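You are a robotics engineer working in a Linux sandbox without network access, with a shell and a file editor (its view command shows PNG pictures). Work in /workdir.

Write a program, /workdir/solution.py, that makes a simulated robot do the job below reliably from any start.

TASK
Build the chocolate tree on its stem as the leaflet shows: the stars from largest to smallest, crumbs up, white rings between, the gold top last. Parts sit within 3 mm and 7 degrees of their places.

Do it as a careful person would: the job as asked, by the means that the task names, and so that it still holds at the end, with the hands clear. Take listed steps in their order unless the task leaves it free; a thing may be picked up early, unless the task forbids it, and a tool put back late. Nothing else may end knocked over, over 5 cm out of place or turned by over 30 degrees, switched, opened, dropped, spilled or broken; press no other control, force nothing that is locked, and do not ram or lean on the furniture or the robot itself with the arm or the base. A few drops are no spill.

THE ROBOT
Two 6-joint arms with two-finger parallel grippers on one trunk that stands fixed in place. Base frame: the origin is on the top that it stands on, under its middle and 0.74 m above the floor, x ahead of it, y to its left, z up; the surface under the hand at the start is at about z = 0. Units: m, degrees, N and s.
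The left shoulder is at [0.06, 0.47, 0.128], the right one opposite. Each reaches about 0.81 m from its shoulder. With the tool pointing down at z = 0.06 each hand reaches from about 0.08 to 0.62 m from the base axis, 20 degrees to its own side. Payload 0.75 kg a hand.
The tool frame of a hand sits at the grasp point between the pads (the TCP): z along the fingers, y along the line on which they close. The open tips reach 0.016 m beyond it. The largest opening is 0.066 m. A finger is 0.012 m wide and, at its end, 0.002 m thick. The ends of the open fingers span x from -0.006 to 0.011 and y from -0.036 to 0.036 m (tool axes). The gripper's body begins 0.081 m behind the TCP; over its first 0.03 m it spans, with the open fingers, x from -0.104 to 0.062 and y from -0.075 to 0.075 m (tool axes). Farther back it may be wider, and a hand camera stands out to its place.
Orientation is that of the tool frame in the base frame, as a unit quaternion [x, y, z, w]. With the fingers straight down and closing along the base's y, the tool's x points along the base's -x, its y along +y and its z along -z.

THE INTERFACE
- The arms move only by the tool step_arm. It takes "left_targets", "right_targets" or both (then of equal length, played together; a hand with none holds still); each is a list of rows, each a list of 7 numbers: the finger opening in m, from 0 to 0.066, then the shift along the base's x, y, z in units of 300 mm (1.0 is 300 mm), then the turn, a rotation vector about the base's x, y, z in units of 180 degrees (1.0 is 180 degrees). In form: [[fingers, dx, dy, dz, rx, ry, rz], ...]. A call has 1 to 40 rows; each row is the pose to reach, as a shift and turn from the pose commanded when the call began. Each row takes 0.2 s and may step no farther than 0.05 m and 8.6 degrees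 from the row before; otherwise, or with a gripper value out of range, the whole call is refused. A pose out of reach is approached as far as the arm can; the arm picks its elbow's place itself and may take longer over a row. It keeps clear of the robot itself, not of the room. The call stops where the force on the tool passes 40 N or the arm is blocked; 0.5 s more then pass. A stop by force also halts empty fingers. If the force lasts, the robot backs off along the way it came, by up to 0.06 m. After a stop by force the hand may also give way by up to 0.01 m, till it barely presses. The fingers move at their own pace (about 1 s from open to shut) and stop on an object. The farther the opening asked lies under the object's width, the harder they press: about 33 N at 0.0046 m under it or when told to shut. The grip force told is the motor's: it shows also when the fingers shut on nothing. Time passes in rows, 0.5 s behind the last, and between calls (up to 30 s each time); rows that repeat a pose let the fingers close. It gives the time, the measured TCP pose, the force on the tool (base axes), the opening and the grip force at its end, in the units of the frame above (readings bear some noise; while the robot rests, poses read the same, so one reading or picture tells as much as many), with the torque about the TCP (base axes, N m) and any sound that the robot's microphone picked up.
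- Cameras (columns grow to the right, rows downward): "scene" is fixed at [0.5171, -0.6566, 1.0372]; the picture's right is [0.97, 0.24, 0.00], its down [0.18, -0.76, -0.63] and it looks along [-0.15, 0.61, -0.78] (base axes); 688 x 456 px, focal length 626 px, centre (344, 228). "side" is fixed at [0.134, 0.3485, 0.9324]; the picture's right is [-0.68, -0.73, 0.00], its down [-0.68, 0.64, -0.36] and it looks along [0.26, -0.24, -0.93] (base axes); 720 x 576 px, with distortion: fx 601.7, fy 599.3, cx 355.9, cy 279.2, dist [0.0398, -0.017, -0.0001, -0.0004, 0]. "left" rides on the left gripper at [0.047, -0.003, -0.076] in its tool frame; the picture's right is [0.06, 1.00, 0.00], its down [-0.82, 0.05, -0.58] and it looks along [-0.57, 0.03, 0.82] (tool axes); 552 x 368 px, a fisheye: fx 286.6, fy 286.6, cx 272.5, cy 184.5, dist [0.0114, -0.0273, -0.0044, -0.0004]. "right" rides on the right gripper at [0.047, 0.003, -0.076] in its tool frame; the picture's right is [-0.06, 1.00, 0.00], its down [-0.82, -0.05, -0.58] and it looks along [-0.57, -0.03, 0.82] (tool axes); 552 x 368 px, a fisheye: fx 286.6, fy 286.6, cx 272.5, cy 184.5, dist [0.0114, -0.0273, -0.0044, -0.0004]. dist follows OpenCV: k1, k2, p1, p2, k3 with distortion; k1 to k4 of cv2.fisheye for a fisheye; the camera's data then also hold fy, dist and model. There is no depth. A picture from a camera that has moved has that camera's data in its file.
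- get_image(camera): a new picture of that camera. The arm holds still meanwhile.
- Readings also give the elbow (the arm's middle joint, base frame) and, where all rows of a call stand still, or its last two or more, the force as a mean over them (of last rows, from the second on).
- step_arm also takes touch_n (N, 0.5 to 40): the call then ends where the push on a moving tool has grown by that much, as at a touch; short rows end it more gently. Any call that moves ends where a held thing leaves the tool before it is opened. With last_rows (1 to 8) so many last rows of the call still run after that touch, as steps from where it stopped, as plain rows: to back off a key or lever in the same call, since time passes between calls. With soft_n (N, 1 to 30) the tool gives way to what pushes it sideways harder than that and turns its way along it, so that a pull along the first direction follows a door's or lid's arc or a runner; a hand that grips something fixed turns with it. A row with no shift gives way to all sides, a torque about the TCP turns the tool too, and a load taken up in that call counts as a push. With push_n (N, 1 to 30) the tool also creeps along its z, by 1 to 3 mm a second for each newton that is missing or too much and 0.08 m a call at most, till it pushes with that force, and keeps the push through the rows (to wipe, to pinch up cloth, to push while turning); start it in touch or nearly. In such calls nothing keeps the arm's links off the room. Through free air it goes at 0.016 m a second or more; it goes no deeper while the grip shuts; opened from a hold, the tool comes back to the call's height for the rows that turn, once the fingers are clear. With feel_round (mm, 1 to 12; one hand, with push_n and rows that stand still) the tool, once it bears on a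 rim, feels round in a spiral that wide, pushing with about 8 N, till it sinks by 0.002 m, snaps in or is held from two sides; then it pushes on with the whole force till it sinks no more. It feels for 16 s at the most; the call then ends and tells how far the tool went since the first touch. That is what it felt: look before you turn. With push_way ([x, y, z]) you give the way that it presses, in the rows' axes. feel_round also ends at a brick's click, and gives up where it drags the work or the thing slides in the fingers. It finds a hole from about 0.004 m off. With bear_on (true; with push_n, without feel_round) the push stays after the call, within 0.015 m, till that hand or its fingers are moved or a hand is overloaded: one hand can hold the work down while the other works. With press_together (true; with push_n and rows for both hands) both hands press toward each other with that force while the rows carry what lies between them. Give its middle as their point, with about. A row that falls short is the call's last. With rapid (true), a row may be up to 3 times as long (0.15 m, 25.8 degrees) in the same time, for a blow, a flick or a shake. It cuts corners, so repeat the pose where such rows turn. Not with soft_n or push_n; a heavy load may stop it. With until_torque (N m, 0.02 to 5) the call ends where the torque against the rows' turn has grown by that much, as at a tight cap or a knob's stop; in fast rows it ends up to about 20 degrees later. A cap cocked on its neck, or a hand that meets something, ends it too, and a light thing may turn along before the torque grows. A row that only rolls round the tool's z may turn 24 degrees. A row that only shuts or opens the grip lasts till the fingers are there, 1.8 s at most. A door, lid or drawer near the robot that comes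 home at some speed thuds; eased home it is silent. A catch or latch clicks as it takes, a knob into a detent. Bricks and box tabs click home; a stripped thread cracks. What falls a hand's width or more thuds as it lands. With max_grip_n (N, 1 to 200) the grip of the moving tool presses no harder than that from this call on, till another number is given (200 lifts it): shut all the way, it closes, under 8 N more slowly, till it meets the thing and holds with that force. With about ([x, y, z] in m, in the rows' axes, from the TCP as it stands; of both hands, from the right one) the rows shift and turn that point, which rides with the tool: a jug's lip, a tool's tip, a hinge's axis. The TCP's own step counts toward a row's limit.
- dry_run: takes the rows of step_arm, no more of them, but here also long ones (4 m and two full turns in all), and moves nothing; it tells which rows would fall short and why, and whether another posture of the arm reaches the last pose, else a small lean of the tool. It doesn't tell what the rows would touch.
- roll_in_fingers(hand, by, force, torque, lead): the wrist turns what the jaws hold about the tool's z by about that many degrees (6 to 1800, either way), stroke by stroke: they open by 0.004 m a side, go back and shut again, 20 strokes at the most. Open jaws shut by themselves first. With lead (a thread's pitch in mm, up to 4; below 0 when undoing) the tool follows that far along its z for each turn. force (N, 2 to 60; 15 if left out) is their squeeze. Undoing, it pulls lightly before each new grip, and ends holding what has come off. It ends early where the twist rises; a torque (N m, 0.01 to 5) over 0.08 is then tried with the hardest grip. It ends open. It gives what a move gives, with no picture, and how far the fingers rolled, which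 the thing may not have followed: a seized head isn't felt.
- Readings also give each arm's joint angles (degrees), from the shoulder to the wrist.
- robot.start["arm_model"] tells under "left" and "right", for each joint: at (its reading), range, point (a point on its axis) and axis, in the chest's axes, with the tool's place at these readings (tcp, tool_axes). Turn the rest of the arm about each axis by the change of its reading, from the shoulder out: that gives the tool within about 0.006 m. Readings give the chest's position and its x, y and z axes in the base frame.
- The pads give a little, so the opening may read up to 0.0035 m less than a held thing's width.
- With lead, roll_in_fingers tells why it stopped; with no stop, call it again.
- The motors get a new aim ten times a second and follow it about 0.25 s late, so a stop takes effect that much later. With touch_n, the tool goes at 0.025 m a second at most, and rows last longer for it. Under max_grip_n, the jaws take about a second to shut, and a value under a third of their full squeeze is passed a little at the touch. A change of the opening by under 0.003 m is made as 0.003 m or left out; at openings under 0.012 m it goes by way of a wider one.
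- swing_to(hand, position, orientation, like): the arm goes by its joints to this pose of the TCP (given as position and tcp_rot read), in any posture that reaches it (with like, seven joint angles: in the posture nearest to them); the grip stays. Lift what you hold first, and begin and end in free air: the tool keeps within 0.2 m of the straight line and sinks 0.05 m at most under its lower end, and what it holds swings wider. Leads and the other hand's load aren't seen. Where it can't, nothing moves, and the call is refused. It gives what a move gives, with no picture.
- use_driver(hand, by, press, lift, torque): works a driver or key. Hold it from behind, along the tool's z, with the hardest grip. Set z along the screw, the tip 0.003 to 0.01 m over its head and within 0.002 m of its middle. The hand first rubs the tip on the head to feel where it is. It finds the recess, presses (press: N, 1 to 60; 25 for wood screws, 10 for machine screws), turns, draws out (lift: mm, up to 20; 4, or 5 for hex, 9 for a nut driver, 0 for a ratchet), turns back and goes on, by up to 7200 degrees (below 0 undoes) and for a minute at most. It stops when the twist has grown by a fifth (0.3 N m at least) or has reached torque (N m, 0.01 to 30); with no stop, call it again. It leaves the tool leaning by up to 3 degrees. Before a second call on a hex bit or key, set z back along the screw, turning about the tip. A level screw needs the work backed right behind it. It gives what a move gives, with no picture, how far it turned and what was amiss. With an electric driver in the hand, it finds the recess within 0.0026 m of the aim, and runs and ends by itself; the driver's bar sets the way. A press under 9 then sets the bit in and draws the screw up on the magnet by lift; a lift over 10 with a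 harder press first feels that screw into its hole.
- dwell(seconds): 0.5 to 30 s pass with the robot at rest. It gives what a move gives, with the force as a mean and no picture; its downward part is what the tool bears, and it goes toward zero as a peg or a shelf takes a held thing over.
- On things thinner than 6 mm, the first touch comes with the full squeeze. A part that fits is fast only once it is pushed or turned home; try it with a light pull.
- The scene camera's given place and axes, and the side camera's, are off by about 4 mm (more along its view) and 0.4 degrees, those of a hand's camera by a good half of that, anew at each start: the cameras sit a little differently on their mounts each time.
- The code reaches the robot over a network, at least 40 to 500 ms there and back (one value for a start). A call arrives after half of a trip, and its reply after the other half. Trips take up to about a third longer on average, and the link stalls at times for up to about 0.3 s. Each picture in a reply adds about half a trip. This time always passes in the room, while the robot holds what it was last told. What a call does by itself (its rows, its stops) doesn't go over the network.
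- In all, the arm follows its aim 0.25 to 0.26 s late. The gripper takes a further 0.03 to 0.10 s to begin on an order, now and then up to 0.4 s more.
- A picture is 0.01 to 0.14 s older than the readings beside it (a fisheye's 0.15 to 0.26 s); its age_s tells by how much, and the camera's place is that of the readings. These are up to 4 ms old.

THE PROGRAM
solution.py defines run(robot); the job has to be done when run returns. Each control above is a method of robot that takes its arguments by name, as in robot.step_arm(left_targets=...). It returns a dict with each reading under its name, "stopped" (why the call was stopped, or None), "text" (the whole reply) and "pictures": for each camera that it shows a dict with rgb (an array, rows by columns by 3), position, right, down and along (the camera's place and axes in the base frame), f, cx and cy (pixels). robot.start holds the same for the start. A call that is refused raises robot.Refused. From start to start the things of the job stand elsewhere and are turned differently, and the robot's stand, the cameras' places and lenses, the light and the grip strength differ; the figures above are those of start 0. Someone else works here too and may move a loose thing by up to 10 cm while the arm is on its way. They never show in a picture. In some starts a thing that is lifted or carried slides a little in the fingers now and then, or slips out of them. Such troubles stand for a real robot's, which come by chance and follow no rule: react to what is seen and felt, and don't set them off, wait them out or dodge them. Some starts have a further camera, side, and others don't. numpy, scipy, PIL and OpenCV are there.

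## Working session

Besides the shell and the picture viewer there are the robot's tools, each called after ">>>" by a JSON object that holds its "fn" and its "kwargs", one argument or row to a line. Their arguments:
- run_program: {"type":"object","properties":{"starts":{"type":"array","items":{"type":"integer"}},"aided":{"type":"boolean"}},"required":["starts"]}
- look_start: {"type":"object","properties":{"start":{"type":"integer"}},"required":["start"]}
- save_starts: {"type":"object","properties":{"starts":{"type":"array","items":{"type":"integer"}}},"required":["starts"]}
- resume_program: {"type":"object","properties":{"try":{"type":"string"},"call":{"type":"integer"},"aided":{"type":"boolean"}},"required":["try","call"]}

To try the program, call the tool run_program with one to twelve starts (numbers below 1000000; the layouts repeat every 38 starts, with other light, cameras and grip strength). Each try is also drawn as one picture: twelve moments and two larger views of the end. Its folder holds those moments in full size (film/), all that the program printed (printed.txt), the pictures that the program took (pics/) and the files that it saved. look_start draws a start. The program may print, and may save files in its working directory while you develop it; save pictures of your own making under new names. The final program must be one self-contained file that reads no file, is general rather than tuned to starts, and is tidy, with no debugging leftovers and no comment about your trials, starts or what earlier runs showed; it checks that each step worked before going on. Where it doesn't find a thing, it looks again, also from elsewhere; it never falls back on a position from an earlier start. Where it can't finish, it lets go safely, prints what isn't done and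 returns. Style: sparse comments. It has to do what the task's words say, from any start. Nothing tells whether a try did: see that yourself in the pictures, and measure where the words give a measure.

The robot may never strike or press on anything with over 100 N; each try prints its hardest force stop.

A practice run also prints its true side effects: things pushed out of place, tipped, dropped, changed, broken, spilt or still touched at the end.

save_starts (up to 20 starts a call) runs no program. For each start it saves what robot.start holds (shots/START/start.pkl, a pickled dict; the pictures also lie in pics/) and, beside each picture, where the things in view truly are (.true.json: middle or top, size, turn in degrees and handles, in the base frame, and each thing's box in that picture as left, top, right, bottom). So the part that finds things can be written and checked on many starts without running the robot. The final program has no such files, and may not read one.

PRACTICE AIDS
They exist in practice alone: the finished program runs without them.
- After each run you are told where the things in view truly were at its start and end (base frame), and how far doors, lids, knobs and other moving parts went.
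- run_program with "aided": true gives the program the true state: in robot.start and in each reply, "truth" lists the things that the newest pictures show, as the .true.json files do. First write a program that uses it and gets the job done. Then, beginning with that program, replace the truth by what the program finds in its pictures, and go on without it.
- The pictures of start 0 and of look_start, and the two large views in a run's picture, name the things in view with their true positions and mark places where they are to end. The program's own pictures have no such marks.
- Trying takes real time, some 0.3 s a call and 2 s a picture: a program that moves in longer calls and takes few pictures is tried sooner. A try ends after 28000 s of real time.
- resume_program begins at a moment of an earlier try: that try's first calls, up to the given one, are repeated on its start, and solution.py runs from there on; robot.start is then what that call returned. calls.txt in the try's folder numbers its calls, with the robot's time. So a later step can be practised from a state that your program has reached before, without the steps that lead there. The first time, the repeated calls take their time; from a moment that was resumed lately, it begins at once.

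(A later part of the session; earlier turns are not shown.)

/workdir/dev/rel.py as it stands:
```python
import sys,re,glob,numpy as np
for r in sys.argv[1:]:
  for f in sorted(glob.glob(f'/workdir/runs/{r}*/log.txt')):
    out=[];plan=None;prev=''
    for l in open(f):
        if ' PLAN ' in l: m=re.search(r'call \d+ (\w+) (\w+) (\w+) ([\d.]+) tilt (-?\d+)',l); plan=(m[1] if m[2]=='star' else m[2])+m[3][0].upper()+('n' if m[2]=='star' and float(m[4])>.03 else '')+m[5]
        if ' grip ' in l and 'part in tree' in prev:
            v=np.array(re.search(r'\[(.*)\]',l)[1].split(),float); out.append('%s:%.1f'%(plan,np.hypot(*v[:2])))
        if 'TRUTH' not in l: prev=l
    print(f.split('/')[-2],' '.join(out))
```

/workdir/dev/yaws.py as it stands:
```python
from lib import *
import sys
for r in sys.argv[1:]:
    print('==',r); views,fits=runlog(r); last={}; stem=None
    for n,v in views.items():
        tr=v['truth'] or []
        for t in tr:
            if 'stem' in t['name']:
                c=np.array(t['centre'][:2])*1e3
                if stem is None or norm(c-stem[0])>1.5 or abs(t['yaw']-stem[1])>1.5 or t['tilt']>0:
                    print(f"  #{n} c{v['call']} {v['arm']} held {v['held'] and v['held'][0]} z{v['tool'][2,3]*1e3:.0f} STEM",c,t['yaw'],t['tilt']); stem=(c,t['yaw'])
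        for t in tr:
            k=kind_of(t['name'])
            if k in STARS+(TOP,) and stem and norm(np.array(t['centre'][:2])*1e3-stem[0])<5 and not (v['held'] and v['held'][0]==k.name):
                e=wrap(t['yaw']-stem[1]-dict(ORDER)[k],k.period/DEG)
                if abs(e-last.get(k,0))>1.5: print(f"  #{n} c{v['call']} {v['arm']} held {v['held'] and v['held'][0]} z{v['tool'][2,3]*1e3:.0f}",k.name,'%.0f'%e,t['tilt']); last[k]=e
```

>>> {"fn": "run_program", "kwargs": {
  "starts": [19,12,28,29,31,33,20,14,13,36],
  "aided": true
}}

```text
start 19: the program ran to its end; ended at 894 s after 436 calls; force stops 0; side effects: none; picture: runs/015_start19/film.png
truly, at the start (base frame, m): chocolate tree stem middle [0.209, 0.0, 0.073], turned -84.0 degrees; largest chocolate star middle [0.259, 0.154, 0.006], turned -87.0 degrees; white chocolate ring middle [0.355, 0.064, 0.006], turned -77.0 degrees; large chocolate star middle [0.234, -0.184, 0.006], turned 150.0 degrees; white chocolate ring middle [0.419, -0.055, 0.006], turned -77.0 degrees; medium chocolate star middle [0.091, 0.247, 0.006], turned -88.0 degrees; white chocolate ring middle [0.397, 0.166, 0.006], turned -80.0 degrees; small chocolate star middle [0.247, -0.343, 0.006], turned 171.0 degrees; white chocolate ring middle [0.406, -0.146, 0.006], turned -100.0 degrees; smallest chocolate star middle [0.291, 0.312, 0.006], turned -27.0 degrees; gold tree top middle [0.337, -0.281, 0.026], turned -79.0 degrees; tree leaflet middle [0.583, -0.123, 0.133], turned -81.0 degrees
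truly, at the end (base frame, m): chocolate tree stem middle [0.21, 0.0, 0.073], turned -84.0 degrees; largest chocolate star middle [0.21, 0.0, 0.036], turned -145.0 degrees; white chocolate ring middle [0.209, 0.0, 0.07], turned -83.0 degrees; large chocolate star middle [0.209, 0.0, 0.059], turned -173.0 degrees; white chocolate ring middle [0.209, 0.0, 0.116], turned -104.0 degrees; medium chocolate star middle [0.209, 0.0, 0.081], turned -83.0 degrees; white chocolate ring middle [0.21, 0.0, 0.093], turned -65.0 degrees; small chocolate star middle [0.21, 0.0, 0.104], turned -177.0 degrees; white chocolate ring middle [0.21, 0.0, 0.047], turned -89.0 degrees; smallest chocolate star middle [0.209, 0.0, 0.127], turned -85.0 degrees; gold tree top middle [0.209, 0.0, 0.158], turned -84.0 degrees
stack 10 t 893.7 troubles None

start 12: the program ran to its end; ended at 1041 s after 468 calls; force stops 0; side effects: none; picture: runs/015_start12/film.png
truly, at the start (base frame, m): chocolate tree stem middle [0.142, 0.005, 0.073], turned 96.0 degrees; largest chocolate star middle [0.073, 0.156, 0.006], turned -87.0 degrees; white chocolate ring middle [0.171, 0.116, 0.006], turned -91.0 degrees; large chocolate star middle [0.064, -0.165, 0.006], turned -70.0 degrees; white chocolate ring middle [0.216, -0.115, 0.006], turned 123.0 degrees; medium chocolate star middle [0.064, 0.31, 0.006], turned -127.0 degrees; white chocolate ring middle [0.25, 0.19, 0.006], turned -80.0 degrees; small chocolate star middle [0.076, -0.294, 0.006], turned -169.0 degrees; white chocolate ring middle [0.259, -0.224, 0.006], turned -89.0 degrees; smallest chocolate star middle [0.295, 0.344, 0.006], turned -154.0 degrees; gold tree top middle [0.224, -0.283, 0.026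], turned -95.0 degrees; tree leaflet middle [0.399, 0.06, 0.133], turned -88.0 degrees
truly, at the end (base frame, m): chocolate tree stem middle [0.142, 0.006, 0.073], turned 96.0 degrees; largest chocolate star middle [0.142, 0.006, 0.036], turned -84.0 degrees; white chocolate ring middle [0.142, 0.005, 0.116], turned -115.0 degrees; large chocolate star middle [0.141, 0.005, 0.059], turned -114.0 degrees; white chocolate ring middle [0.141, 0.006, 0.047], turned 85.0 degrees; medium chocolate star middle [0.141, 0.005, 0.081], turned -143.0 degrees; white chocolate ring middle [0.142, 0.005, 0.093], turned -4.0 degrees; small chocolate star middle [0.142, 0.005, 0.104], turned -171.0 degrees; white chocolate ring middle [0.141, 0.005, 0.07], turned -14.0 degrees; smallest chocolate star middle [0.142, 0.005, 0.127], turned -143.0 degrees; gold tree top middle [0.142, 0.005, 0.158], turned -84.0 degrees; cereal bowl middle [0.51, 0.51, 0.034], turned -90.0 degrees; pie dish middle [0.46, -0.53, 0.023], turned -90.0 degrees; tree leaflet middle [0.399, 0.06, 0.133], turned -88.0 degrees
stack 10 t 1040.9 troubles ['the white ring is no longer in its place']

start 28: the program ran to its end; ended at 1827 s after 858 calls; force stops 1, the hardest at 40 N; side effects: none; picture: runs/015_start28/film.png
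truly, at the start (base frame, m): chocolate tree stem middle [0.332, 0.092, 0.073], turned -87.0 degrees; largest chocolate star middle [0.165, 0.183, 0.006], turned -93.0 degrees; white chocolate ring middle [0.268, 0.219, 0.006], turned -56.0 degrees; large chocolate star middle [0.143, -0.011, 0.006], turned -113.0 degrees; white chocolate ring middle [0.4, -0.031, 0.006], turned 148.0 degrees; medium chocolate star middle [0.152, 0.341, 0.006], turned -27.0 degrees; white chocolate ring middle [0.399, 0.282, 0.006], turned -42.0 degrees; small chocolate star middle [0.305, -0.153, 0.006], turned 95.0 degrees; white chocolate ring middle [0.347, -0.021, 0.006], turned -106.0 degrees; smallest chocolate star middle [0.392, 0.433, 0.006], turned -27.0 degrees; gold tree top middle [0.411, -0.207, 0.026], turned -62.0 degrees; tree leaflet middle [0.602, 0.084, 0.133], turned -73.0 degrees
truly, at the end (base frame, m): chocolate tree stem middle [0.332, 0.092, 0.073], turned -87.0 degrees; largest chocolate star middle [0.332, 0.092, 0.036], turned -27.0 degrees; white chocolate ring middle [0.332, 0.092, 0.047], turned -63.0 degrees; large chocolate star middle [0.332, 0.092, 0.059], turned -57.0 degrees; white chocolate ring middle [0.187, 0.002, 0.006], turned 158.0 degrees; medium chocolate star middle [0.332, 0.092, 0.081], turned -30.0 degrees; white chocolate ring middle [0.332, 0.091, 0.07], turned -127.0 degrees; small chocolate star middle [0.332, 0.092, 0.104], turned -177.0 degrees; white chocolate ring middle [0.332, 0.091, 0.093], turned 21.0 degrees; smallest chocolate star middle [0.392, 0.433, 0.006], turned -27.0 degrees; gold tree top middle [0.411, -0.207, 0.026], turned -62.0 degrees; tree leaflet middle [0.602, 0.084, 0.133], turned -73.0 degrees
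While withdrawing, the white ring slipped out of the fingers.
While withdrawing, the white ring slipped out of the fingers.
While withdrawing, the white ring slipped out of the fingers.
Not on the stem: white ring, smallest star, gold top (the white ring slipped out of the fingers).
stack 7 t 1826.5 troubles ['the white ring is no longer in its place', 'the right arm stopped: stopped in row 1 (right hand): the force on the', 'the white ring slipped out of the fingers', 'the white ring slipped out of the fingers', 'the white ring slipped out of the fingers', 'the white ring slipped out of the fingers', 'the white ring slipped out of the fingers', 'the white ring slipped out of the fingers', 'the white ring slipped out of the fingers', 'the white ring slipped out of the fingers', 'the white ring slipped out of the fingers', 'the white ring slipped out of the fingers', 'the white ring slipped out of the fingers', 'the white ring slipped out of the fingers', 'the white ring slipped out of the fingers', 'the white ring slipped out of the fingers', 'the white ring slipped out of the fingers', 'the white ring slipped out of the fingers']

start 29: the program ran to its end; ended at 2697 s after 1080 calls; force stops 0; side effects: none; picture: runs/015_start29/film.png
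truly, at the start (base frame, m): chocolate tree stem middle [0.28, 0.12, 0.073], turned -93.0 degrees; largest chocolate star middle [0.219, 0.295, 0.006], turned -113.0 degrees; white chocolate ring middle [0.431, 0.229, 0.006], turned -121.0 degrees; large chocolate star middle [0.143, 0.031, 0.006], turned -92.0 degrees; white chocolate ring middle [0.426, 0.076, 0.006], turned -54.0 degrees; medium chocolate star middle [0.225, 0.489, 0.006], turned -68.0 degrees; white chocolate ring middle [0.34, 0.316, 0.006], turned -74.0 degrees; small chocolate star middle [0.099, -0.16, 0.006], turned -34.0 degrees; white chocolate ring middle [0.361, -0.066, 0.006], turned -111.0 degrees; smallest chocolate star middle [0.425, 0.449, 0.006], turned -171.0 degrees; gold tree top middle [0.24, -0.129, 0.026], turned -87.0 degrees; tree leaflet middle [0.606, 0.259, 0.133], turned -88.0 degrees; pie dish middle [0.56, -0.38, 0.023], turned -90.0 degrees
truly, at the end (base frame, m): chocolate tree stem middle [0.279, 0.121, 0.073], turned -93.0 degrees; largest chocolate star middle [0.279, 0.121, 0.036], turned -155.0 degrees; white chocolate ring middle [0.431, 0.229, 0.006], turned -121.0 degrees; large chocolate star middle [0.279, 0.122, 0.059], turned -3.0 degrees; white chocolate ring middle [0.279, 0.121, 0.07], turned -48.0 degrees; medium chocolate star middle [0.195, 0.403, 0.006], turned -113.0 degrees; white chocolate ring middle [0.279, 0.121, 0.047], turned -104.0 degrees; small chocolate star middle [0.099, -0.16, 0.006], turned -34.0 degrees; white chocolate ring middle [0.361, -0.066, 0.006], turned -111.0 degrees; smallest chocolate star middle [0.425, 0.449, 0.006], turned -171.0 degrees; gold tree top middle [0.24, -0.129, 0.026], turned -87.0 degrees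; pie dish middle [0.56, -0.38, 0.023], turned -90.0 degrees; tree leaflet middle [0.606, 0.259, 0.133], turned -88.0 degrees
Not on the stem: medium star, white ring, small star, white ring, smallest star, gold top.
stack 4 t 2697.0 troubles ['the left arm stopped: stopped in row 4 (left hand): the held thing lef', 'the left arm stopped: stopped in row 14 (left hand): the held thing le', 'the medium star slipped out of the fingers', 'the medium star is nowhere to be seen', 'the medium star is nowhere to be seen', 'the medium star is nowhere to be seen', 'the medium star is nowhere to be seen', 'the medium star is nowhere to be seen', 'the medium star is out of reach', 'the medium star is nowhere to be seen', 'the medium star is nowhere to be seen', 'the medium star is nowhere to be seen', 'the medium star is nowhere to be seen', 'the medium star is out of reach']

start 31: the program ran to its end; ended at 1208 s after 522 calls; force stops 0; side effects: none; picture: runs/015_start31/film.png
truly, at the start (base frame, m): chocolate tree stem middle [0.293, 0.041, 0.073], turned -82.0 degrees; largest chocolate star middle [0.136, 0.135, 0.006], turned -84.0 degrees; white chocolate ring middle [0.32, 0.159, 0.006], turned 145.0 degrees; large chocolate star middle [0.224, -0.111, 0.006], turned -97.0 degrees; white chocolate ring middle [0.364, -0.089, 0.006], turned -124.0 degrees; medium chocolate star middle [0.11, 0.32, 0.006], turned -89.0 degrees; white chocolate ring middle [0.285, 0.267, 0.006], turned -91.0 degrees; small chocolate star middle [0.143, -0.26, 0.006], turned -18.0 degrees; white chocolate ring middle [0.309, -0.1, 0.006], turned 68.0 degrees; smallest chocolate star middle [0.304, 0.335, 0.006], turned -9.0 degrees; gold tree top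 middle [0.231, -0.264, 0.026], turned -103.0 degrees; tree leaflet middle [0.531, -0.035, 0.133], turned -85.0 degrees
truly, at the end (base frame, m): chocolate tree stem middle [0.296, 0.042, 0.073], turned -82.0 degrees; largest chocolate star middle [0.296, 0.042, 0.036], turned -140.0 degrees; white chocolate ring middle [0.295, 0.042, 0.07], turned 142.0 degrees; large chocolate star middle [0.296, 0.042, 0.059], turned -110.0 degrees; white chocolate ring middle [0.296, 0.042, 0.116], turned -125.0 degrees; medium chocolate star middle [0.295, 0.042, 0.081], turned -82.0 degrees; white chocolate ring middle [0.296, 0.042, 0.047], turned -80.0 degrees; small chocolate star middle [0.296, 0.042, 0.104], turned 8.0 degrees; white chocolate ring middle [0.296, 0.042, 0.093], turned 86.0 degrees; smallest chocolate star middle [0.296, 0.042, 0.127], turned -83.0 degrees; gold tree top middle [0.296, 0.042, 0.158], turned -79.0 degrees; pie dish middle [0.56, -0.48, 0.023], turned -90.0 degrees
stack 10 t 1208.3 troubles ['the medium star slipped out of the fingers']

start 33: the program ran to its end; ended at 854 s after 428 calls; force stops 0; side effects: none; picture: runs/015_start33/film.png
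truly, at the start (base frame, m): chocolate tree stem middle [0.221, 0.082, 0.073], turned -101.0 degrees; largest chocolate star middle [0.234, 0.247, 0.006], turned -90.0 degrees; white chocolate ring middle [0.375, 0.103, 0.006], turned 171.0 degrees; large chocolate star middle [0.175, -0.078, 0.006], turned -81.0 degrees; white chocolate ring middle [0.373, 0.034, 0.006], turned -64.0 degrees; medium chocolate star middle [0.227, 0.398, 0.006], turned -76.0 degrees; white chocolate ring middle [0.436, 0.236, 0.006], turned -73.0 degrees; small chocolate star middle [0.234, -0.242, 0.006], turned -45.0 degrees; white chocolate ring middle [0.418, -0.097, 0.006], turned -118.0 degrees; smallest chocolate star middle [0.413, 0.33, 0.006], turned 18.0 degrees; gold tree top middle [0.385, -0.178, 0.026], turned -99.0 degrees; tree leaflet middle [0.595, 0.116, 0.133], turned -92.0 degrees; pie dish middle [0.56, -0.43, 0.023], turned -90.0 degrees
truly, at the end (base frame, m): chocolate tree stem middle [0.221, 0.083, 0.073], turned -101.0 degrees; largest chocolate star middle [0.221, 0.083, 0.036], turned -101.0 degrees; white chocolate ring middle [0.221, 0.083, 0.047], turned 165.0 degrees; large chocolate star middle [0.221, 0.083, 0.059], turned -72.0 degrees; white chocolate ring middle [0.221, 0.083, 0.07], turned -86.0 degrees; medium chocolate star middle [0.221, 0.083, 0.081], turned -104.0 degrees; white chocolate ring middle [0.221, 0.083, 0.093], turned -74.0 degrees; small chocolate star middle [0.22, 0.083, 0.104], turned -10.0 degrees; white chocolate ring middle [0.221, 0.083, 0.116], turned -80.0 degrees; smallest chocolate star middle [0.221, 0.083, 0.127], turned 18.0 degrees; gold tree top middle [0.221, 0.083, 0.158], turned -102.0 degrees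; pie dish middle [0.56, -0.43, 0.023], turned -90.0 degrees
stack 10 t 853.5 troubles None

start 20: the program ran to its end; ended at 994 s after 508 calls; force stops 0; side effects: none; picture: runs/015_start20/film.png
truly, at the start (base frame, m): chocolate tree stem middle [0.273, 0.132, 0.073], turned -94.0 degrees; largest chocolate star middle [0.28, 0.293, 0.006], turned -109.0 degrees; white chocolate ring middle [0.38, 0.187, 0.006], turned -58.0 degrees; large chocolate star middle [0.168, -0.025, 0.006], turned -109.0 degrees; white chocolate ring middle [0.421, 0.013, 0.006], turned -92.0 degrees; medium chocolate star middle [0.215, 0.456, 0.006], turned -67.0 degrees; white chocolate ring middle [0.437, 0.314, 0.006], turned -63.0 degrees; small chocolate star middle [0.303, -0.054, 0.006], turned -51.0 degrees; white chocolate ring middle [0.418, -0.052, 0.006], turned -73.0 degrees; smallest chocolate star middle [0.351, 0.441, 0.006], turned -23.0 degrees; gold tree top middle [0.266, -0.16, 0.026], turned 47.0 degrees; tree leaflet middle [0.603, 0.19, 0.133], turned -86.0 degrees
truly, at the end (base frame, m): chocolate tree stem middle [0.277, 0.126, 0.073], turned -94.0 degrees; largest chocolate star middle [0.277, 0.125, 0.036], turned -95.0 degrees; white chocolate ring middle [0.277, 0.126, 0.047], turned -95.0 degrees; large chocolate star middle [0.277, 0.126, 0.059], turned -65.0 degrees; white chocolate ring middle [0.277, 0.126, 0.093], turned -86.0 degrees; medium chocolate star middle [0.277, 0.126, 0.081], turned -94.0 degrees; white chocolate ring middle [0.277, 0.126, 0.07], turned -38.0 degrees; small chocolate star middle [0.277, 0.126, 0.104], turned -65.0 degrees; white chocolate ring middle [0.277, 0.125, 0.116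], turned -8.0 degrees; smallest chocolate star middle [0.277, 0.126, 0.127], turned -35.0 degrees; gold tree top middle [0.277, 0.126, 0.158], turned 85.0 degrees
stack 10 t 994.2 troubles None

start 14: the program ran to its end; ended at 955 s after 459 calls; force stops 0; side effects: none; picture: runs/015_start14/film.png
truly, at the start (base frame, m): chocolate tree stem middle [0.242, 0.007, 0.073], turned -85.0 degrees; largest chocolate star middle [0.23, 0.15, 0.006], turned -90.0 degrees; white chocolate ring middle [0.359, -0.006, 0.006], turned -108.0 degrees; large chocolate star middle [0.244, -0.123, 0.006], turned -178.0 degrees; white chocolate ring middle [0.33, -0.147, 0.006], turned 19.0 degrees; medium chocolate star middle [0.14, 0.29, 0.006], turned -25.0 degrees; white chocolate ring middle [0.332, 0.139, 0.006], turned -157.0 degrees; small chocolate star middle [0.245, -0.264, 0.006], turned -172.0 degrees; white chocolate ring middle [0.372, -0.225, 0.006], turned -65.0 degrees; smallest chocolate star middle [0.314, 0.309, 0.006], turned -20.0 degrees; gold tree top middle [0.324, -0.314, 0.026], turned -92.0 degrees; tree leaflet middle [0.55, 0.091, 0.133], turned -72.0 degrees
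truly, at the end (base frame, m): chocolate tree stem middle [0.243, 0.005, 0.073], turned -85.0 degrees; largest chocolate star middle [0.243, 0.005, 0.036], turned -86.0 degrees; white chocolate ring middle [0.243, 0.005, 0.116], turned -135.0 degrees; large chocolate star middle [0.243, 0.005, 0.059], turned -176.0 degrees; white chocolate ring middle [0.243, 0.005, 0.093], turned -8.0 degrees; medium chocolate star middle [0.243, 0.005, 0.081], turned 34.0 degrees; white chocolate ring middle [0.243, 0.005, 0.047], turned -146.0 degrees; small chocolate star middle [0.243, 0.005, 0.104], turned -115.0 degrees; white chocolate ring middle [0.243, 0.005, 0.07], turned -31.0 degrees; smallest chocolate star middle [0.243, 0.005, 0.127], turned 33.0 degrees; gold tree top middle [0.243, 0.005, 0.158], turned -85.0 degrees
stack 10 t 955.1 troubles None

start 13: the program ran to its end; ended at 965 s after 482 calls; force stops 0; side effects: none; picture: runs/015_start13/film.png
truly, at the start (base frame, m): chocolate tree stem middle [0.173, -0.004, 0.073], turned -89.0 degrees; largest chocolate star middle [0.158, 0.15, 0.006], turned -93.0 degrees; white chocolate ring middle [0.262, 0.114, 0.006], turned -69.0 degrees; large chocolate star middle [0.057, -0.143, 0.006], turned -79.0 degrees; white chocolate ring middle [0.264, -0.148, 0.006], turned -125.0 degrees; medium chocolate star middle [0.161, 0.288, 0.006], turned -31.0 degrees; white chocolate ring middle [0.254, 0.183, 0.006], turned -96.0 degrees; small chocolate star middle [0.05, -0.283, 0.006], turned -62.0 degrees; white chocolate ring middle [0.194, -0.147, 0.006], turned -82.0 degrees; smallest chocolate star middle [0.377, 0.34, 0.006], turned 114.0 degrees; gold tree top middle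 [0.279, -0.287, 0.026], turned -89.0 degrees; tree leaflet middle [0.475, -0.051, 0.133], turned -105.0 degrees; pie dish middle [0.51, -0.53, 0.023], turned -90.0 degrees
truly, at the end (base frame, m): chocolate tree stem middle [0.174, -0.002, 0.073], turned -89.0 degrees; largest chocolate star middle [0.174, -0.002, 0.036], turned -89.0 degrees; white chocolate ring middle [0.174, -0.002, 0.116], turned -56.0 degrees; large chocolate star middle [0.174, -0.002, 0.059], turned -120.0 degrees; white chocolate ring middle [0.174, -0.002, 0.047], turned -115.0 degrees; medium chocolate star middle [0.174, -0.002, 0.081], turned -29.0 degrees; white chocolate ring middle [0.174, -0.002, 0.093], turned -105.0 degrees; small chocolate star middle [0.174, -0.002, 0.104], turned -118.0 degrees; white chocolate ring middle [0.174, -0.002, 0.07], turned -70.0 degrees; smallest chocolate star middle [0.174, -0.002, 0.127], turned 31.0 degrees; gold tree top middle [0.173, -0.002, 0.158], turned -88.0 degrees; cereal bowl middle [0.56, 0.51, 0.034], turned -90.0 degrees; pie dish middle [0.51, -0.53, 0.023], turned -90.0 degrees; tree leaflet middle [0.475, -0.051, 0.133], turned -105.0 degrees
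stack 10 t 964.6 troubles None

start 36: the program ran to its end; ended at 1202 s after 574 calls; force stops 0; side effects: none; picture: runs/015_start36/film.png
truly, at the start (base frame, m): chocolate tree stem middle [0.286, 0.038, 0.073], turned -107.0 degrees; largest chocolate star middle [0.119, 0.095, 0.006], turned -74.0 degrees; white chocolate ring middle [0.409, 0.142, 0.006], turned -77.0 degrees; large chocolate star middle [0.225, -0.12, 0.006], turned -77.0 degrees; white chocolate ring middle [0.354, -0.101, 0.006], turned 169.0 degrees; medium chocolate star middle [0.157, 0.297, 0.006], turned -77.0 degrees; white chocolate ring middle [0.327, 0.263, 0.006], turned 73.0 degrees; small chocolate star middle [0.115, -0.239, 0.006], turned 96.0 degrees; white chocolate ring middle [0.401, -0.154, 0.006], turned -115.0 degrees; smallest chocolate star middle [0.257, 0.275, 0.006], turned -43.0 degrees; gold tree top middle [0.373, -0.223, 0.026], turned -51.0 degrees; tree leaflet middle [0.568, 0.005, 0.133], turned -97.0 degrees
truly, at the end (base frame, m): chocolate tree stem middle [0.287, 0.042, 0.073], turned -107.0 degrees; largest chocolate star middle [0.287, 0.042, 0.036], turned -49.0 degrees; white chocolate ring middle [0.287, 0.042, 0.07], turned -84.0 degrees; large chocolate star middle [0.287, 0.042, 0.059], turned -78.0 degrees; white chocolate ring middle [0.287, 0.042, 0.116], turned 178.0 degrees; medium chocolate star middle [0.287, 0.042, 0.081], turned -101.0 degrees; white chocolate ring middle [0.288, 0.042, 0.047], turned 41.0 degrees; small chocolate star middle [0.287, 0.041, 0.104], turned 163.0 degrees; smallest chocolate star middle [0.287, 0.042, 0.127], turned -46.0 degrees; gold tree top middle [0.287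, 0.042, 0.158], turned 74.0 degrees; pie dish middle [0.56, -0.48, 0.023], turned -90.0 degrees
stack 10 t 1202.3 troubles ['the right arm stopped: stopped in row 9 (right hand): the held thing l']
```

```bash
cd /workdir/runs; python3 ../dev/rel.py 015; grep -h -B22 -A14 "force on the" 015_start28/log.txt | cut -c1-260 | head -60; echo ======; sed -n '/PLAN call.*medium/,/nowhere/p' 015_start29/log.txt | cut -c1-200 | head -90
```

```text
015_start12 largestL13:0.1 ringR-6:1.1 largeR11:0.1 ringR-6:0.5 mediumLn-8:0.3 ringL-6:0.6 smallRn-8:0.4 ringL0:3.8 smallestLn-8:0.6 topR-8:0.4
015_start13 largestL13:0.2 ringR-6:1.0 largeR11:0.6 ringR-6:1.6 mediumL4:1.2 ringL-6:0.7 smallRn-8:0.4 ringL-6:1.6 smallestLn-8:0.1 topR-8:0.1
015_start14 largestL13:0.3 ringL-6:0.1 largeR11:3.0 ringR0:0.0 mediumL4:0.3 ringR-6:0.1 smallRn0:0.3 ringL0:0.3 smallestLn-8:0.1 topR0:1.0
015_start19 largestL13:0.3 ringR-6:0.2 largeR11:0.3 ringL-6:1.1 mediumL4:0.3 ringL-6:0.6 smallRn-8:0.4 ringR-6:5.4 smallestLn-8:0.4 topR-8:0.3
015_start20 largestL13:0.3 ringL-6:0.1 largeL11:0.0 ringL-6:0.1 mediumLn-8:0.1 ringL8:0.1 smallLn8:0.1 ringL-6:0.0 smallestLn-8:0.1 topL-8:0.0
015_start28 largestL13:0.1 ringL-6:0.1 largeL11:0.2 ringL-6:0.2 mediumLn-8:0.4 ringL-6:0.2 smallLn-8:0.1
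015_start29 largestL13:1.1 ringL-6:0.6 largeL11:1.5 ringL-6:0.6
015_start31 largestR13:1.1 ringL-6:1.1 largeR11:0.6 ringL-6:0.9 ringR8:0.4 smallRn8:0.2 ringR16:1.4 smallestLn-8:0.3 topR16:0.2
015_start33 largestL13:0.8 ringL-6:0.1 largeL11:0.2 ringL-6:0.1 mediumLn-8:0.1 ringL-6:0.1 smallRn16:0.6 ringR16:0.6 smallestLn-8:0.1 topR16:0.4
015_start36 largestL13:1.1 ringL-6:0.5 largeL11:2.5 ringL-6:0.2 mediumL4:0.6 ringR8:1.4 smallRn-8:1.8 ringR8:1.5 smallestLn-8:0.5 topL-8:0.1
  818    #106 see_tree c2 n334 s0.97 [-0.1 -0.   0.3 -0.1 -0.1 -0. ]
  818    #106 see_held c1 n70 s0.99 [ 0.1 -0.1  0.1 -0.1 -0.   0. ]
  818   part in tree [  -0.3   -0.2   98.6    0.2   -0.5 -150.1] F [ 5.8 -8.1  6.7]
  820    grip 0.066 0.0659 0.0 [-0.1  0.1  0.1 -0.   0.  -0. ]
  822 TRUTH small chocolate star [332.  92. 104.] -177.0 0
  828    #107 see_stack c2 n283 s0.96 [ 1.1 -1.9 -2.1  0.4  0.4 -0.2]
  828    #107 measure c1 n48 s1.00 [ 0.1  0.   0.5 -0.  -0.2  0.1]
  828    #107 measure c3 n0 s0.00 [ 0.  0.  0.  0.  0. -0.]
  828  STACK True [('white ring', np.float64(0.0)), ('small star', np.float64(30.1))]
  828  INSPECT True 7 [ 0.   0.  98.4  0.   0.  30.1] tree [336.6  92.2  -1.2  -0.1   0.1  93.8]
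  828 PLAN call 407 white ring right 0.028 tilt 0 cost 2.6 [402.1 -30.3] [190.   0.   0.   0.   0.  70.] 
  859    settle [ 0.  -0.4 -1.2 -0.   0.3 -0. ]
  859    #109 take_hold c3 n93 s0.95 [-0.6 -0.4  2.2 -0.  -0.  -0. ]
  860    grip 0.042 0.0417 0.2 [-0.3  0.3 -0.2  0.   0.2  0.2]
  864    sink True 3 [-0.4  0.4 -0.6] F [1.  2.3 3.7]
  865    grip 0.0 0.0265 32.8 [-0.   0.1 -0.3  0.1  0.1  0. ]
  867    #110 see_held c3 n74 s1.00 [-0.5  0.   0.1  0.3 -0.2 -0.1]
  867  held off nominal [-0.4 -0.   0.8 -0.4 -0.4 -0.4]
  873 TRUTH white chocolate ring [190.   1.  66.] 158.0 2
  875 TRUTH white chocolate ring [188.   3.  28.] 157.0 0
  875    #111 see_held c3 n74 s1.00 [-0.  -0.   0.1  0.  -0.   0. ]
  888    sink True 10 [0.6 2.7 1.5] F [ 2.2 10.6 18.3]
  889 STOPPED call 437 stopped in row 1 (right hand): the force on the tool passed its limit at 40 N (the readings are from after the stop); the commanded pose is now the measured one
  889 TROUBLE call 437 the right arm stopped: stopped in row 1 (right hand): the force on the tool passed its limit at 40 N (the readings are from after the stop); the commanded pose is now the measured one
  891    grip 0.066 0.0659 0.1 [ 0.  0.  0.  0. -0.  0.]
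  900 TRUTH white chocolate ring [187.   2.   6.] 158.0 0
  947 map [('gold top', [415.0, -202.0, 4.0, 122.0]), ('smallest star', [394.0, 436.0, -1.0, 34.0])]
  958 TROUBLE call 468 the white ring slipped out of the fingers
  961    grip 0.066 0.0659 0.1 [ 0.  0.  0. -0. -0. -0.]
 1016 map [('gold top', [416.0, -202.0, 4.0, 113.0]), ('smallest star', [394.0, 436.0, -1.0, 34.0])]
 1026 TROUBLE call 499 the white ring slipped out of the fingers
 1029    grip 0.066 0.0659 0.1 [ 0.  0.  0.  0. -0. -0.]
 1084 map [('gold top', [416.0, -202.0, 3.0, 120.0]), ('smallest star', [394.0, 436.0, -1.0, 34.0])]
 1097 TROUBLE call 530 the white ring slipped out of the fingers
 1099    grip 0.066 0.0659 0.1 [0. 0. 0. 0. 0. 0.]
 1155 map [('gold top', [416.0, -202.0, 3.0, 120.0]), ('smallest star', [394.0, 437.0, -1.0, 34.0])]
 1166 TROUBLE call 561 the white ring slipped out of the fingers
 1168    grip 0.066 0.0659 0.0 [ 0.  0.  0.  0. -0.  0.]
======
  598 PLAN call 276 medium star left 0.056 tilt -8 cost 2.1 [224.2 493. ] False 
  611    settle [ 0.4 -0.3 -0.1  0.  -0.2  0. ]
  611    #75 take_hold c1 n346 s0.94 [ 0.1 -0.4 -0.1  0.1 -0.  -0. ]
  612    grip 0.066 0.0659 0.0 [-0.3  0.  -0.1  0.   0.1  0. ]
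  615    sink True 2 [-0.4 -0.2  0. ] F [ 1.2 -1.4  5.8]
  617    grip 0.0 0.0628 7.0 [-0.2  0.  -0.2 -0.   0.1 -0.1]
  619 TRUTH medium chocolate star [221. 490.  40.] -68.0 1
  619    #76 see_held c1 n361 s1.00 [ 0.4 -0.2  0.   0.  -0.5 -0.1]
  619  held off nominal [ 0.7  0.1 -0.   0.2 -0.3 -0. ]
  624 STOPPED call 289 stopped in row 14 (left hand): the held thing left the tool; the commanded pose is now the measured one
  624 SOUND heard: thud
  624 TRUTH medium chocolate star [175. 412.  36.] -112.0 109
  624 TROUBLE call 289 the left arm stopped: stopped in row 14 (left hand): the held thing left the tool; the commanded pose is now the measured one
  628    grip 0.066 0.0659 0.0 [0. 0. 0. 0. 0. 0.]
  678 map [('gold top', [240.0, -132.0, 0.0, 91.0]), ('small star', [99.0, -163.0, 1.0, 27.0]), ('smallest star', [426.0, 454.0, -1.0, 8.0]), ('white ring', [431.0, 232.0, -1.0, 0.0]), ('white ring', 
  696    #84 see_tree c2 n51 s0.98 [ 0.  -0.7 -1.8 -0.   0.3 -0.3]
  696 TROUBLE call 320 the medium star slipped out of the fingers
  699    grip 0.066 0.0659 0.1 [-1.  -0.6 -2.2  0.2  0.4  0. ]
  702    grip 0.066 0.0659 0.1 [ 0.1 -0.1  0.1 -0.2 -0.  -0. ]
  704    grip 0.066 0.0659 0.0 [ 0.   0.1 -0.1  0.  -0.   0. ]
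  754 map [('gold top', [239.0, -128.0, 1.0, 93.0]), ('small star', [98.0, -160.0, 0.0, 26.0]), ('white ring', [361.0, -66.0, -0.0, -0.0]), ('smallest star', [425.0, 454.0, -1.0, 8.0]), ('white ring',
  845 map [('gold top', [239.0, -128.0, 1.0, 93.0]), ('small star', [98.0, -160.0, 0.0, 26.0]), ('white ring', [361.0, -66.0, -0.0, -0.0]), ('white ring', [430.0, 235.0, 0.0, -0.0]), ('smallest star',
  875    #102 see_stack c2 n286 s0.96 [ 1.1 -2.7 -0.9 -0.2 -0.1 -0.2]
  875    #102 measure c1 n70 s0.30 [ 0.4  0.1 -0.1  0.  -0.1  0.8]
  875    #102 measure c1 n48 s0.27 [ 0.1  0.4 -5.6 -0.1 -0.1 -3.8]
  875    #102 measure c1 n48 s0.17 [-0.2 -0.1 -0.9  0.1  0.1  3. ]
  875    #102 measure c1 n47 s0.26 [-0.4  0.2 -5.5 -0.3  0.3  2.5]
  875    #102 measure c3 n0 s0.00 [ 0.  0.  0. -0.  0. -0.]
  875  STACK False [('white ring', np.float64(0.0)), ('medium star', np.float64(-0.0))]
  875  INSPECT False 4 [ 0.   0.  63.6  0.   0.   0. ] tree [278.6 119.8  -0.9  -0.2  -0.1  87.3]
  875 TROUBLE call 387 the medium star is nowhere to be seen
 2656 PLAN call 1068 medium star left 0.056 tilt -8 cost 4.6 [193.9 406.5] False 
 2681 REPLAN True [193.3 404.9   0.1   0.1  -0.3   7.4]
 2686    grip 0.066 0.0659 0.1 [ 0.1 -0.   0.2 -0.   0.   0. ]
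 2688    grip 0.066 0.0659 0.1 [-0.  0. -0.  0. -0. -0.]
 2697 real 4522.507364988327 cpu 307.542065557 pics 288 calls 1080
```

```bash
cd /workdir/runs; sed -n '/PLAN call.*medium/,/TROUBLE/p' 015_start31/log.txt | cut -c1-200 | head -20; echo; sed -n '/PLAN call.*medium/,/PLAN call.*small star/p' 015_start36/log.txt | grep -v "see_tree" | cut -c1-200 | head -90; cd ../dev; python3 yaws.py 015_start36 015_start28 015_start33 015_start19 015_start12
```

```text
  530 PLAN call 227 medium star left 0.056 tilt -8 cost 2.2 [113.7 321.8] False 
  545    settle [-1.3  0.1 -0.7 -0.2  0.1  0.3]
  545    #63 take_hold c1 n339 s0.86 [ 0.5  0.1  0.2 -0.1 -0.2  0.1]
  548    settle [ 0.5 -0.5  0.4  0.2  0.2  0. ]
  548    #64 take_hold c1 n335 s0.87 [-0.1 -0.5  0.2 -0.  -0.1 -0. ]
  550    grip 0.066 0.0661 0.1 [-0.2  0.7 -0.6  0.2  0.2  0. ]
  555    sink True 3 [-0.2  0.6 -0.7] F [ 0.4 -0.6  5.8]
  556    grip 0.0 0.0631 6.7 [ 0.2  0.4 -0.5  0.2 -0.2 -0.2]
  558 TRUTH medium chocolate star [109. 325.  41.] -89.0 1
  558    #65 see_held c1 n351 s0.97 [-0.1  0.   0.3 -0.4  0.4 -0. ]
  558  held off nominal [ 0.6  0.1  1.   0.  -0.6 -0. ]
  564 TRUTH medium chocolate star [288.  78. 194.] -82.0 0
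  567    #66 see_tree c2 n78 s0.96 [-0.8  1.7  1.7  0.5  0.3  0. ]
  567    #66 see_held c1 n322 s0.98 [-0.  -0.  -0.  -0.1 -0.   0. ]
  567   part in tree [  50.9   -3.6  176.7   -0.5    0.7 -179.6] F [0.2 0.2 3.6]
  570 TRUTH medium chocolate star [295.  39. 167.] -82.0 2
  582    settle [ 1.4  0.   0.   0.3 -0.   0.1]
  582    #67 see_tree c2 n225 s0.92 [-0.3  0.7 -1.3 -0.1 -0.2 -0.2]
  582    #67 see_held c1 n272 s0.96 [ 0.  -0.1 -0.1 -0.2 -0.  -0. ]
  582   part in tree [  -1.1   -2.1  155.3    0.2   -0.1 -179.7] F [-2.1  6.5 -0.7]

  477 PLAN call 234 medium star left 0.016 tilt 4 cost 0.9 [161.5 299.8] False 
  488    settle [ 0.7  0.2 -1.8  0.3  0.  -0.5]
  488    #66 take_hold c1 n268 s0.97 [-0.5 -0.4  0.2 -0.1  0.1 -0.2]
  490    grip 0.028 0.0277 0.0 [-1.2  1.  -1.7  0.3  0.4  0.3]
  494    sink True 3 [ 0.4  1.9 -0.9] F [ 1.9 -3.8  1.6]
  495    grip 0.0 0.0147 31.2 [ 0.2  0.3 -0.2  0.1 -0.1  0.1]
  497 TRUTH medium chocolate star [157. 300.  43.] -79.0 0
  497    #67 see_held c1 n80 s0.68 [ 0.8  1.9 -0.   0.2  0.4 -2.5]
  497  held off nominal [ 0.4 -1.2  0.8 -0.3  0.  -2.4]
  502 TRUTH medium chocolate star [275.  46. 194.] -106.0 1
  505    #68 see_held c1 n70 s0.81 [-0.1  0.  -0.  -0.2  0.   0.2]
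  505   part in tree [   8.9   15.5  176.3   -0.9    0.6 -119.6] F [ 0. -1.  4.]
  512    settle [ 0.  -0.1 -1.  -0.   0.2 -0.1]
  512    #69 see_held c1 n70 s0.76 [ 0.1 -0.   0.  -0.1  0.   0.2]
  512   part in tree [   0.2   -0.1  152.9    0.1    0.2 -119.9] F [-0.1  0.   4.3]
  514    sink True 1 [ 0.1 -0.5  2.9] F [0.4 0.2 4.4]
  514    #70 see_held c1 n77 s0.82 [-0.1  0.   0.  -0.1 -0.   0.1]
  514   part in tree [  -0.6   -0.   144.    -0.     0.3 -120. ] F [0.4 0.2 4.4]
  519    sink True 3 [-1.  -0.5 -0. ] F [-0.7 -2.3  4.9]
  519    #71 see_held c1 n45 s0.93 [ 0.6 -0.3  0.3 -0.3 -0.2  0.7]
  519   part in tree [  -0.3   -0.5  109.1   -0.2    0.2 -119.7] F [-0.7 -2.3  4.9]
  524    sink True 4 [-0.2  0.  -0. ] F [-1.8  2.4  5.1]
  524    #72 see_held c1 n46 s0.98 [ 0.1 -0.1 -0.1  0.   0.   0.2]
  524   part in tree [   0.2   -0.7   76.6    0.3    0.6 -119.7] F [-1.8  2.4  5.1]
  526    grip 0.03 0.0296 0.1 [ 0.5  0.4 -2.6  0.3 -0.   0.2]
  528 TRUTH medium chocolate star [286.  38.  82.] -106.0 0
  535    #73 see_stack c2 n282 s0.94 [ 1.7 -0.8 -1.9  0.  -0.1  0.1]
  535    #73 measure c1 n64 s0.97 [-0.   0.1  1.1 -0.3 -0.3  0.9]
  535    #73 measure c3 n0 s0.00 [ 0.  0.  0. -0.  0.  0.]
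  535  STACK True [('white ring', np.float64(0.0)), ('medium star', np.float64(0.9))]
  535  INSPECT True 5 [ 0.   0.  75.6  0.   0.   0.9] tree [286.9  35.9  -1.6  -0.    0.   72.6]
  535 PLAN call 270 white ring right 0.028 tilt 8 cost 2.9 [ 399.3 -158.8] False 
  559    settle [-1.3 -1.3 -1.4 -0.2  0.1 -0.3]
  559    #75 take_hold c3 n96 s0.96 [-0.5  0.1  0.2 -0.  -0.   0. ]
  563    settle [-0.1  0.6  0.4  0.1 -0.6  0.4]
  563    #76 take_hold c3 n95 s0.98 [-0.1  0.2 -0.  -0.  -0.  -0. ]
  564    grip 0.042 0.042 0.1 [-1.4 -0.6 -1.6 -0.4  0.5 -0. ]
  567    sink True 2 [-0.9  0.8  1. ] F [2.  1.6 3.7]
  568    grip 0.0 0.0262 31.4 [-0.1 -0.2 -0.5 -0.1  0.1 -0. ]
  570    #77 see_held c3 n75 s0.99 [-0.5  1.1  0.3  0.5 -0.5 -0.1]
  570  held off nominal [ 0.5  0.  -0.7  0.3 -0.5 -0.7]
  574 TRUTH white chocolate ring [278.  -5. 208.] -83.0 1
  578 TRUTH white chocolate ring [275. -10. 181.] -83.0 0
  578    #78 see_held c3 n75 s1.00 [-0.  -0.1  0.1  0.1 -0.  -0. ]
  578   part in tree [-51.9  -2.7 177.2  -0.3  -0.8  -0.2] F [1.2 1.1 4.8]
  580 TRUTH white chocolate ring [288.  40. 165.] -82.0 2
  583    settle [ 0.4 -0.5  1.6  0.1 -0.1 -0.5]
  583    #79 see_held c3 n73 s1.00 [-0.  -0.   0.1  0.1 -0.  -0. ]
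  583   part in tree [  0.9  -0.6 155.5  -0.2  -0.4  -0.4] F [0.8 2.9 5. ]
  585    sink True 1 [-0.2 -0.5 -4.2] F [ 5.1 12.4  7.4]
  585    #80 see_held c3 n76 s0.64 [-0.2 -0.3 -0.6 -0.1  0.   0. ]
  585   part in tree [ -1.6   0.2 136.2   0.2   8.8  -0.4] F [ 5.1 12.4  7.4]
  590    sink True 3 [-0.8 -0.4  1.1] F [-0.4 -2.7  9.3]
  590    #81 see_held c3 n61 s1.00 [-0.  -0.4  0.4  0.1 -0.1 -0. ]
  590   part in tree [ -1.8  -0.1 116.   -0.    7.2  -0. ] F [-0.4 -2.7  9.3]
  593 TRUTH chocolate tree stem [287.  41.  73.] -107.0 0
  593 TRUTH largest chocolate star [287.  41.  36.] -49.0 0
  593 TRUTH large chocolate star [287.  41.  59.] -77.0 0
  593 TRUTH medium chocolate star [287.  41.  82.] -106.0 0
  593 TRUTH white chocolate ring [287.  41.  47.] 41.0 0
  595 TRUTH white chocolate ring [287.  41.  70.] -84.0 1
  595    sink True 4 [ 0.4  1.1 -0.4] F [ 3.2  3.5 13.7]
  595    #82 see_held c3 n57 s0.82 [-0.1 -0.   0.2  0.1 -0.  -0. ]
  595   part in tree [-1.1  0.  87.2 -0.1  7.2  0.1] F [ 3.2  3.5 13.7]
  597    grip 0.044000000000000004 0.0433 0.1 [ 1.3  0.5 -2.7  0.3 -0.   0. ]
  599 TRUTH white chocolate ring [287.  41.  93.] -89.0 0
  605    #83 see_stack c2 n363 s0.94 [ 1.8  1.4 -0.5  0.1  0.1  0.1]
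  605    #83 measure c3 n34 s0.97 [-0.3 -0.  -0.2  0.1 -0.1 -0. ]
  605    #83 measure c1 n51 s0.92 [ 0.  -0.2  0.3  0.3 -0.1 -0.4]
  605  STACK True [('medium star', np.float64(0.5)), ('white ring', np.float64(-0.0))]
  605  INSPECT True 6 [ 0.   0.  86.4  0.   0.  -0. ] tree [288.1  40.8   0.3  -0.    0.2  72.7]
  605 PLAN call 309 small star right 0.052 tilt 8 cost 2.8 [ 114.8 -239. ] False 
== 015_start36
  #1 c5 right held None z300 STEM [286.  38.] -107.0 0
  #32 c113 left held None z227 largest star -2 0
  #82 c304 right held white ring z109 STEM [287.  41.] -107.0 0
  #93 c369 left held None z299 medium star 6 0
== 015_start28
  #1 c5 right held None z299 STEM [332.  92.] -87.0 0
  #73 c266 left held None z224 medium star -3 0
== 015_start33
  #1 c5 right held None z299 STEM [221.  82.] -101.0 0
  #70 c254 left held None z223 medium star -3 0
== 015_start19
  #1 c5 right held None z300 STEM [209.   0.] -84.0 0
  #98 c366 right held None z227 small star -3 0
== 015_start12
  #1 c5 right held None z300 STEM [142.   5.] 96.0 0
  #95 c359 right held None z224 small star 4 0
```

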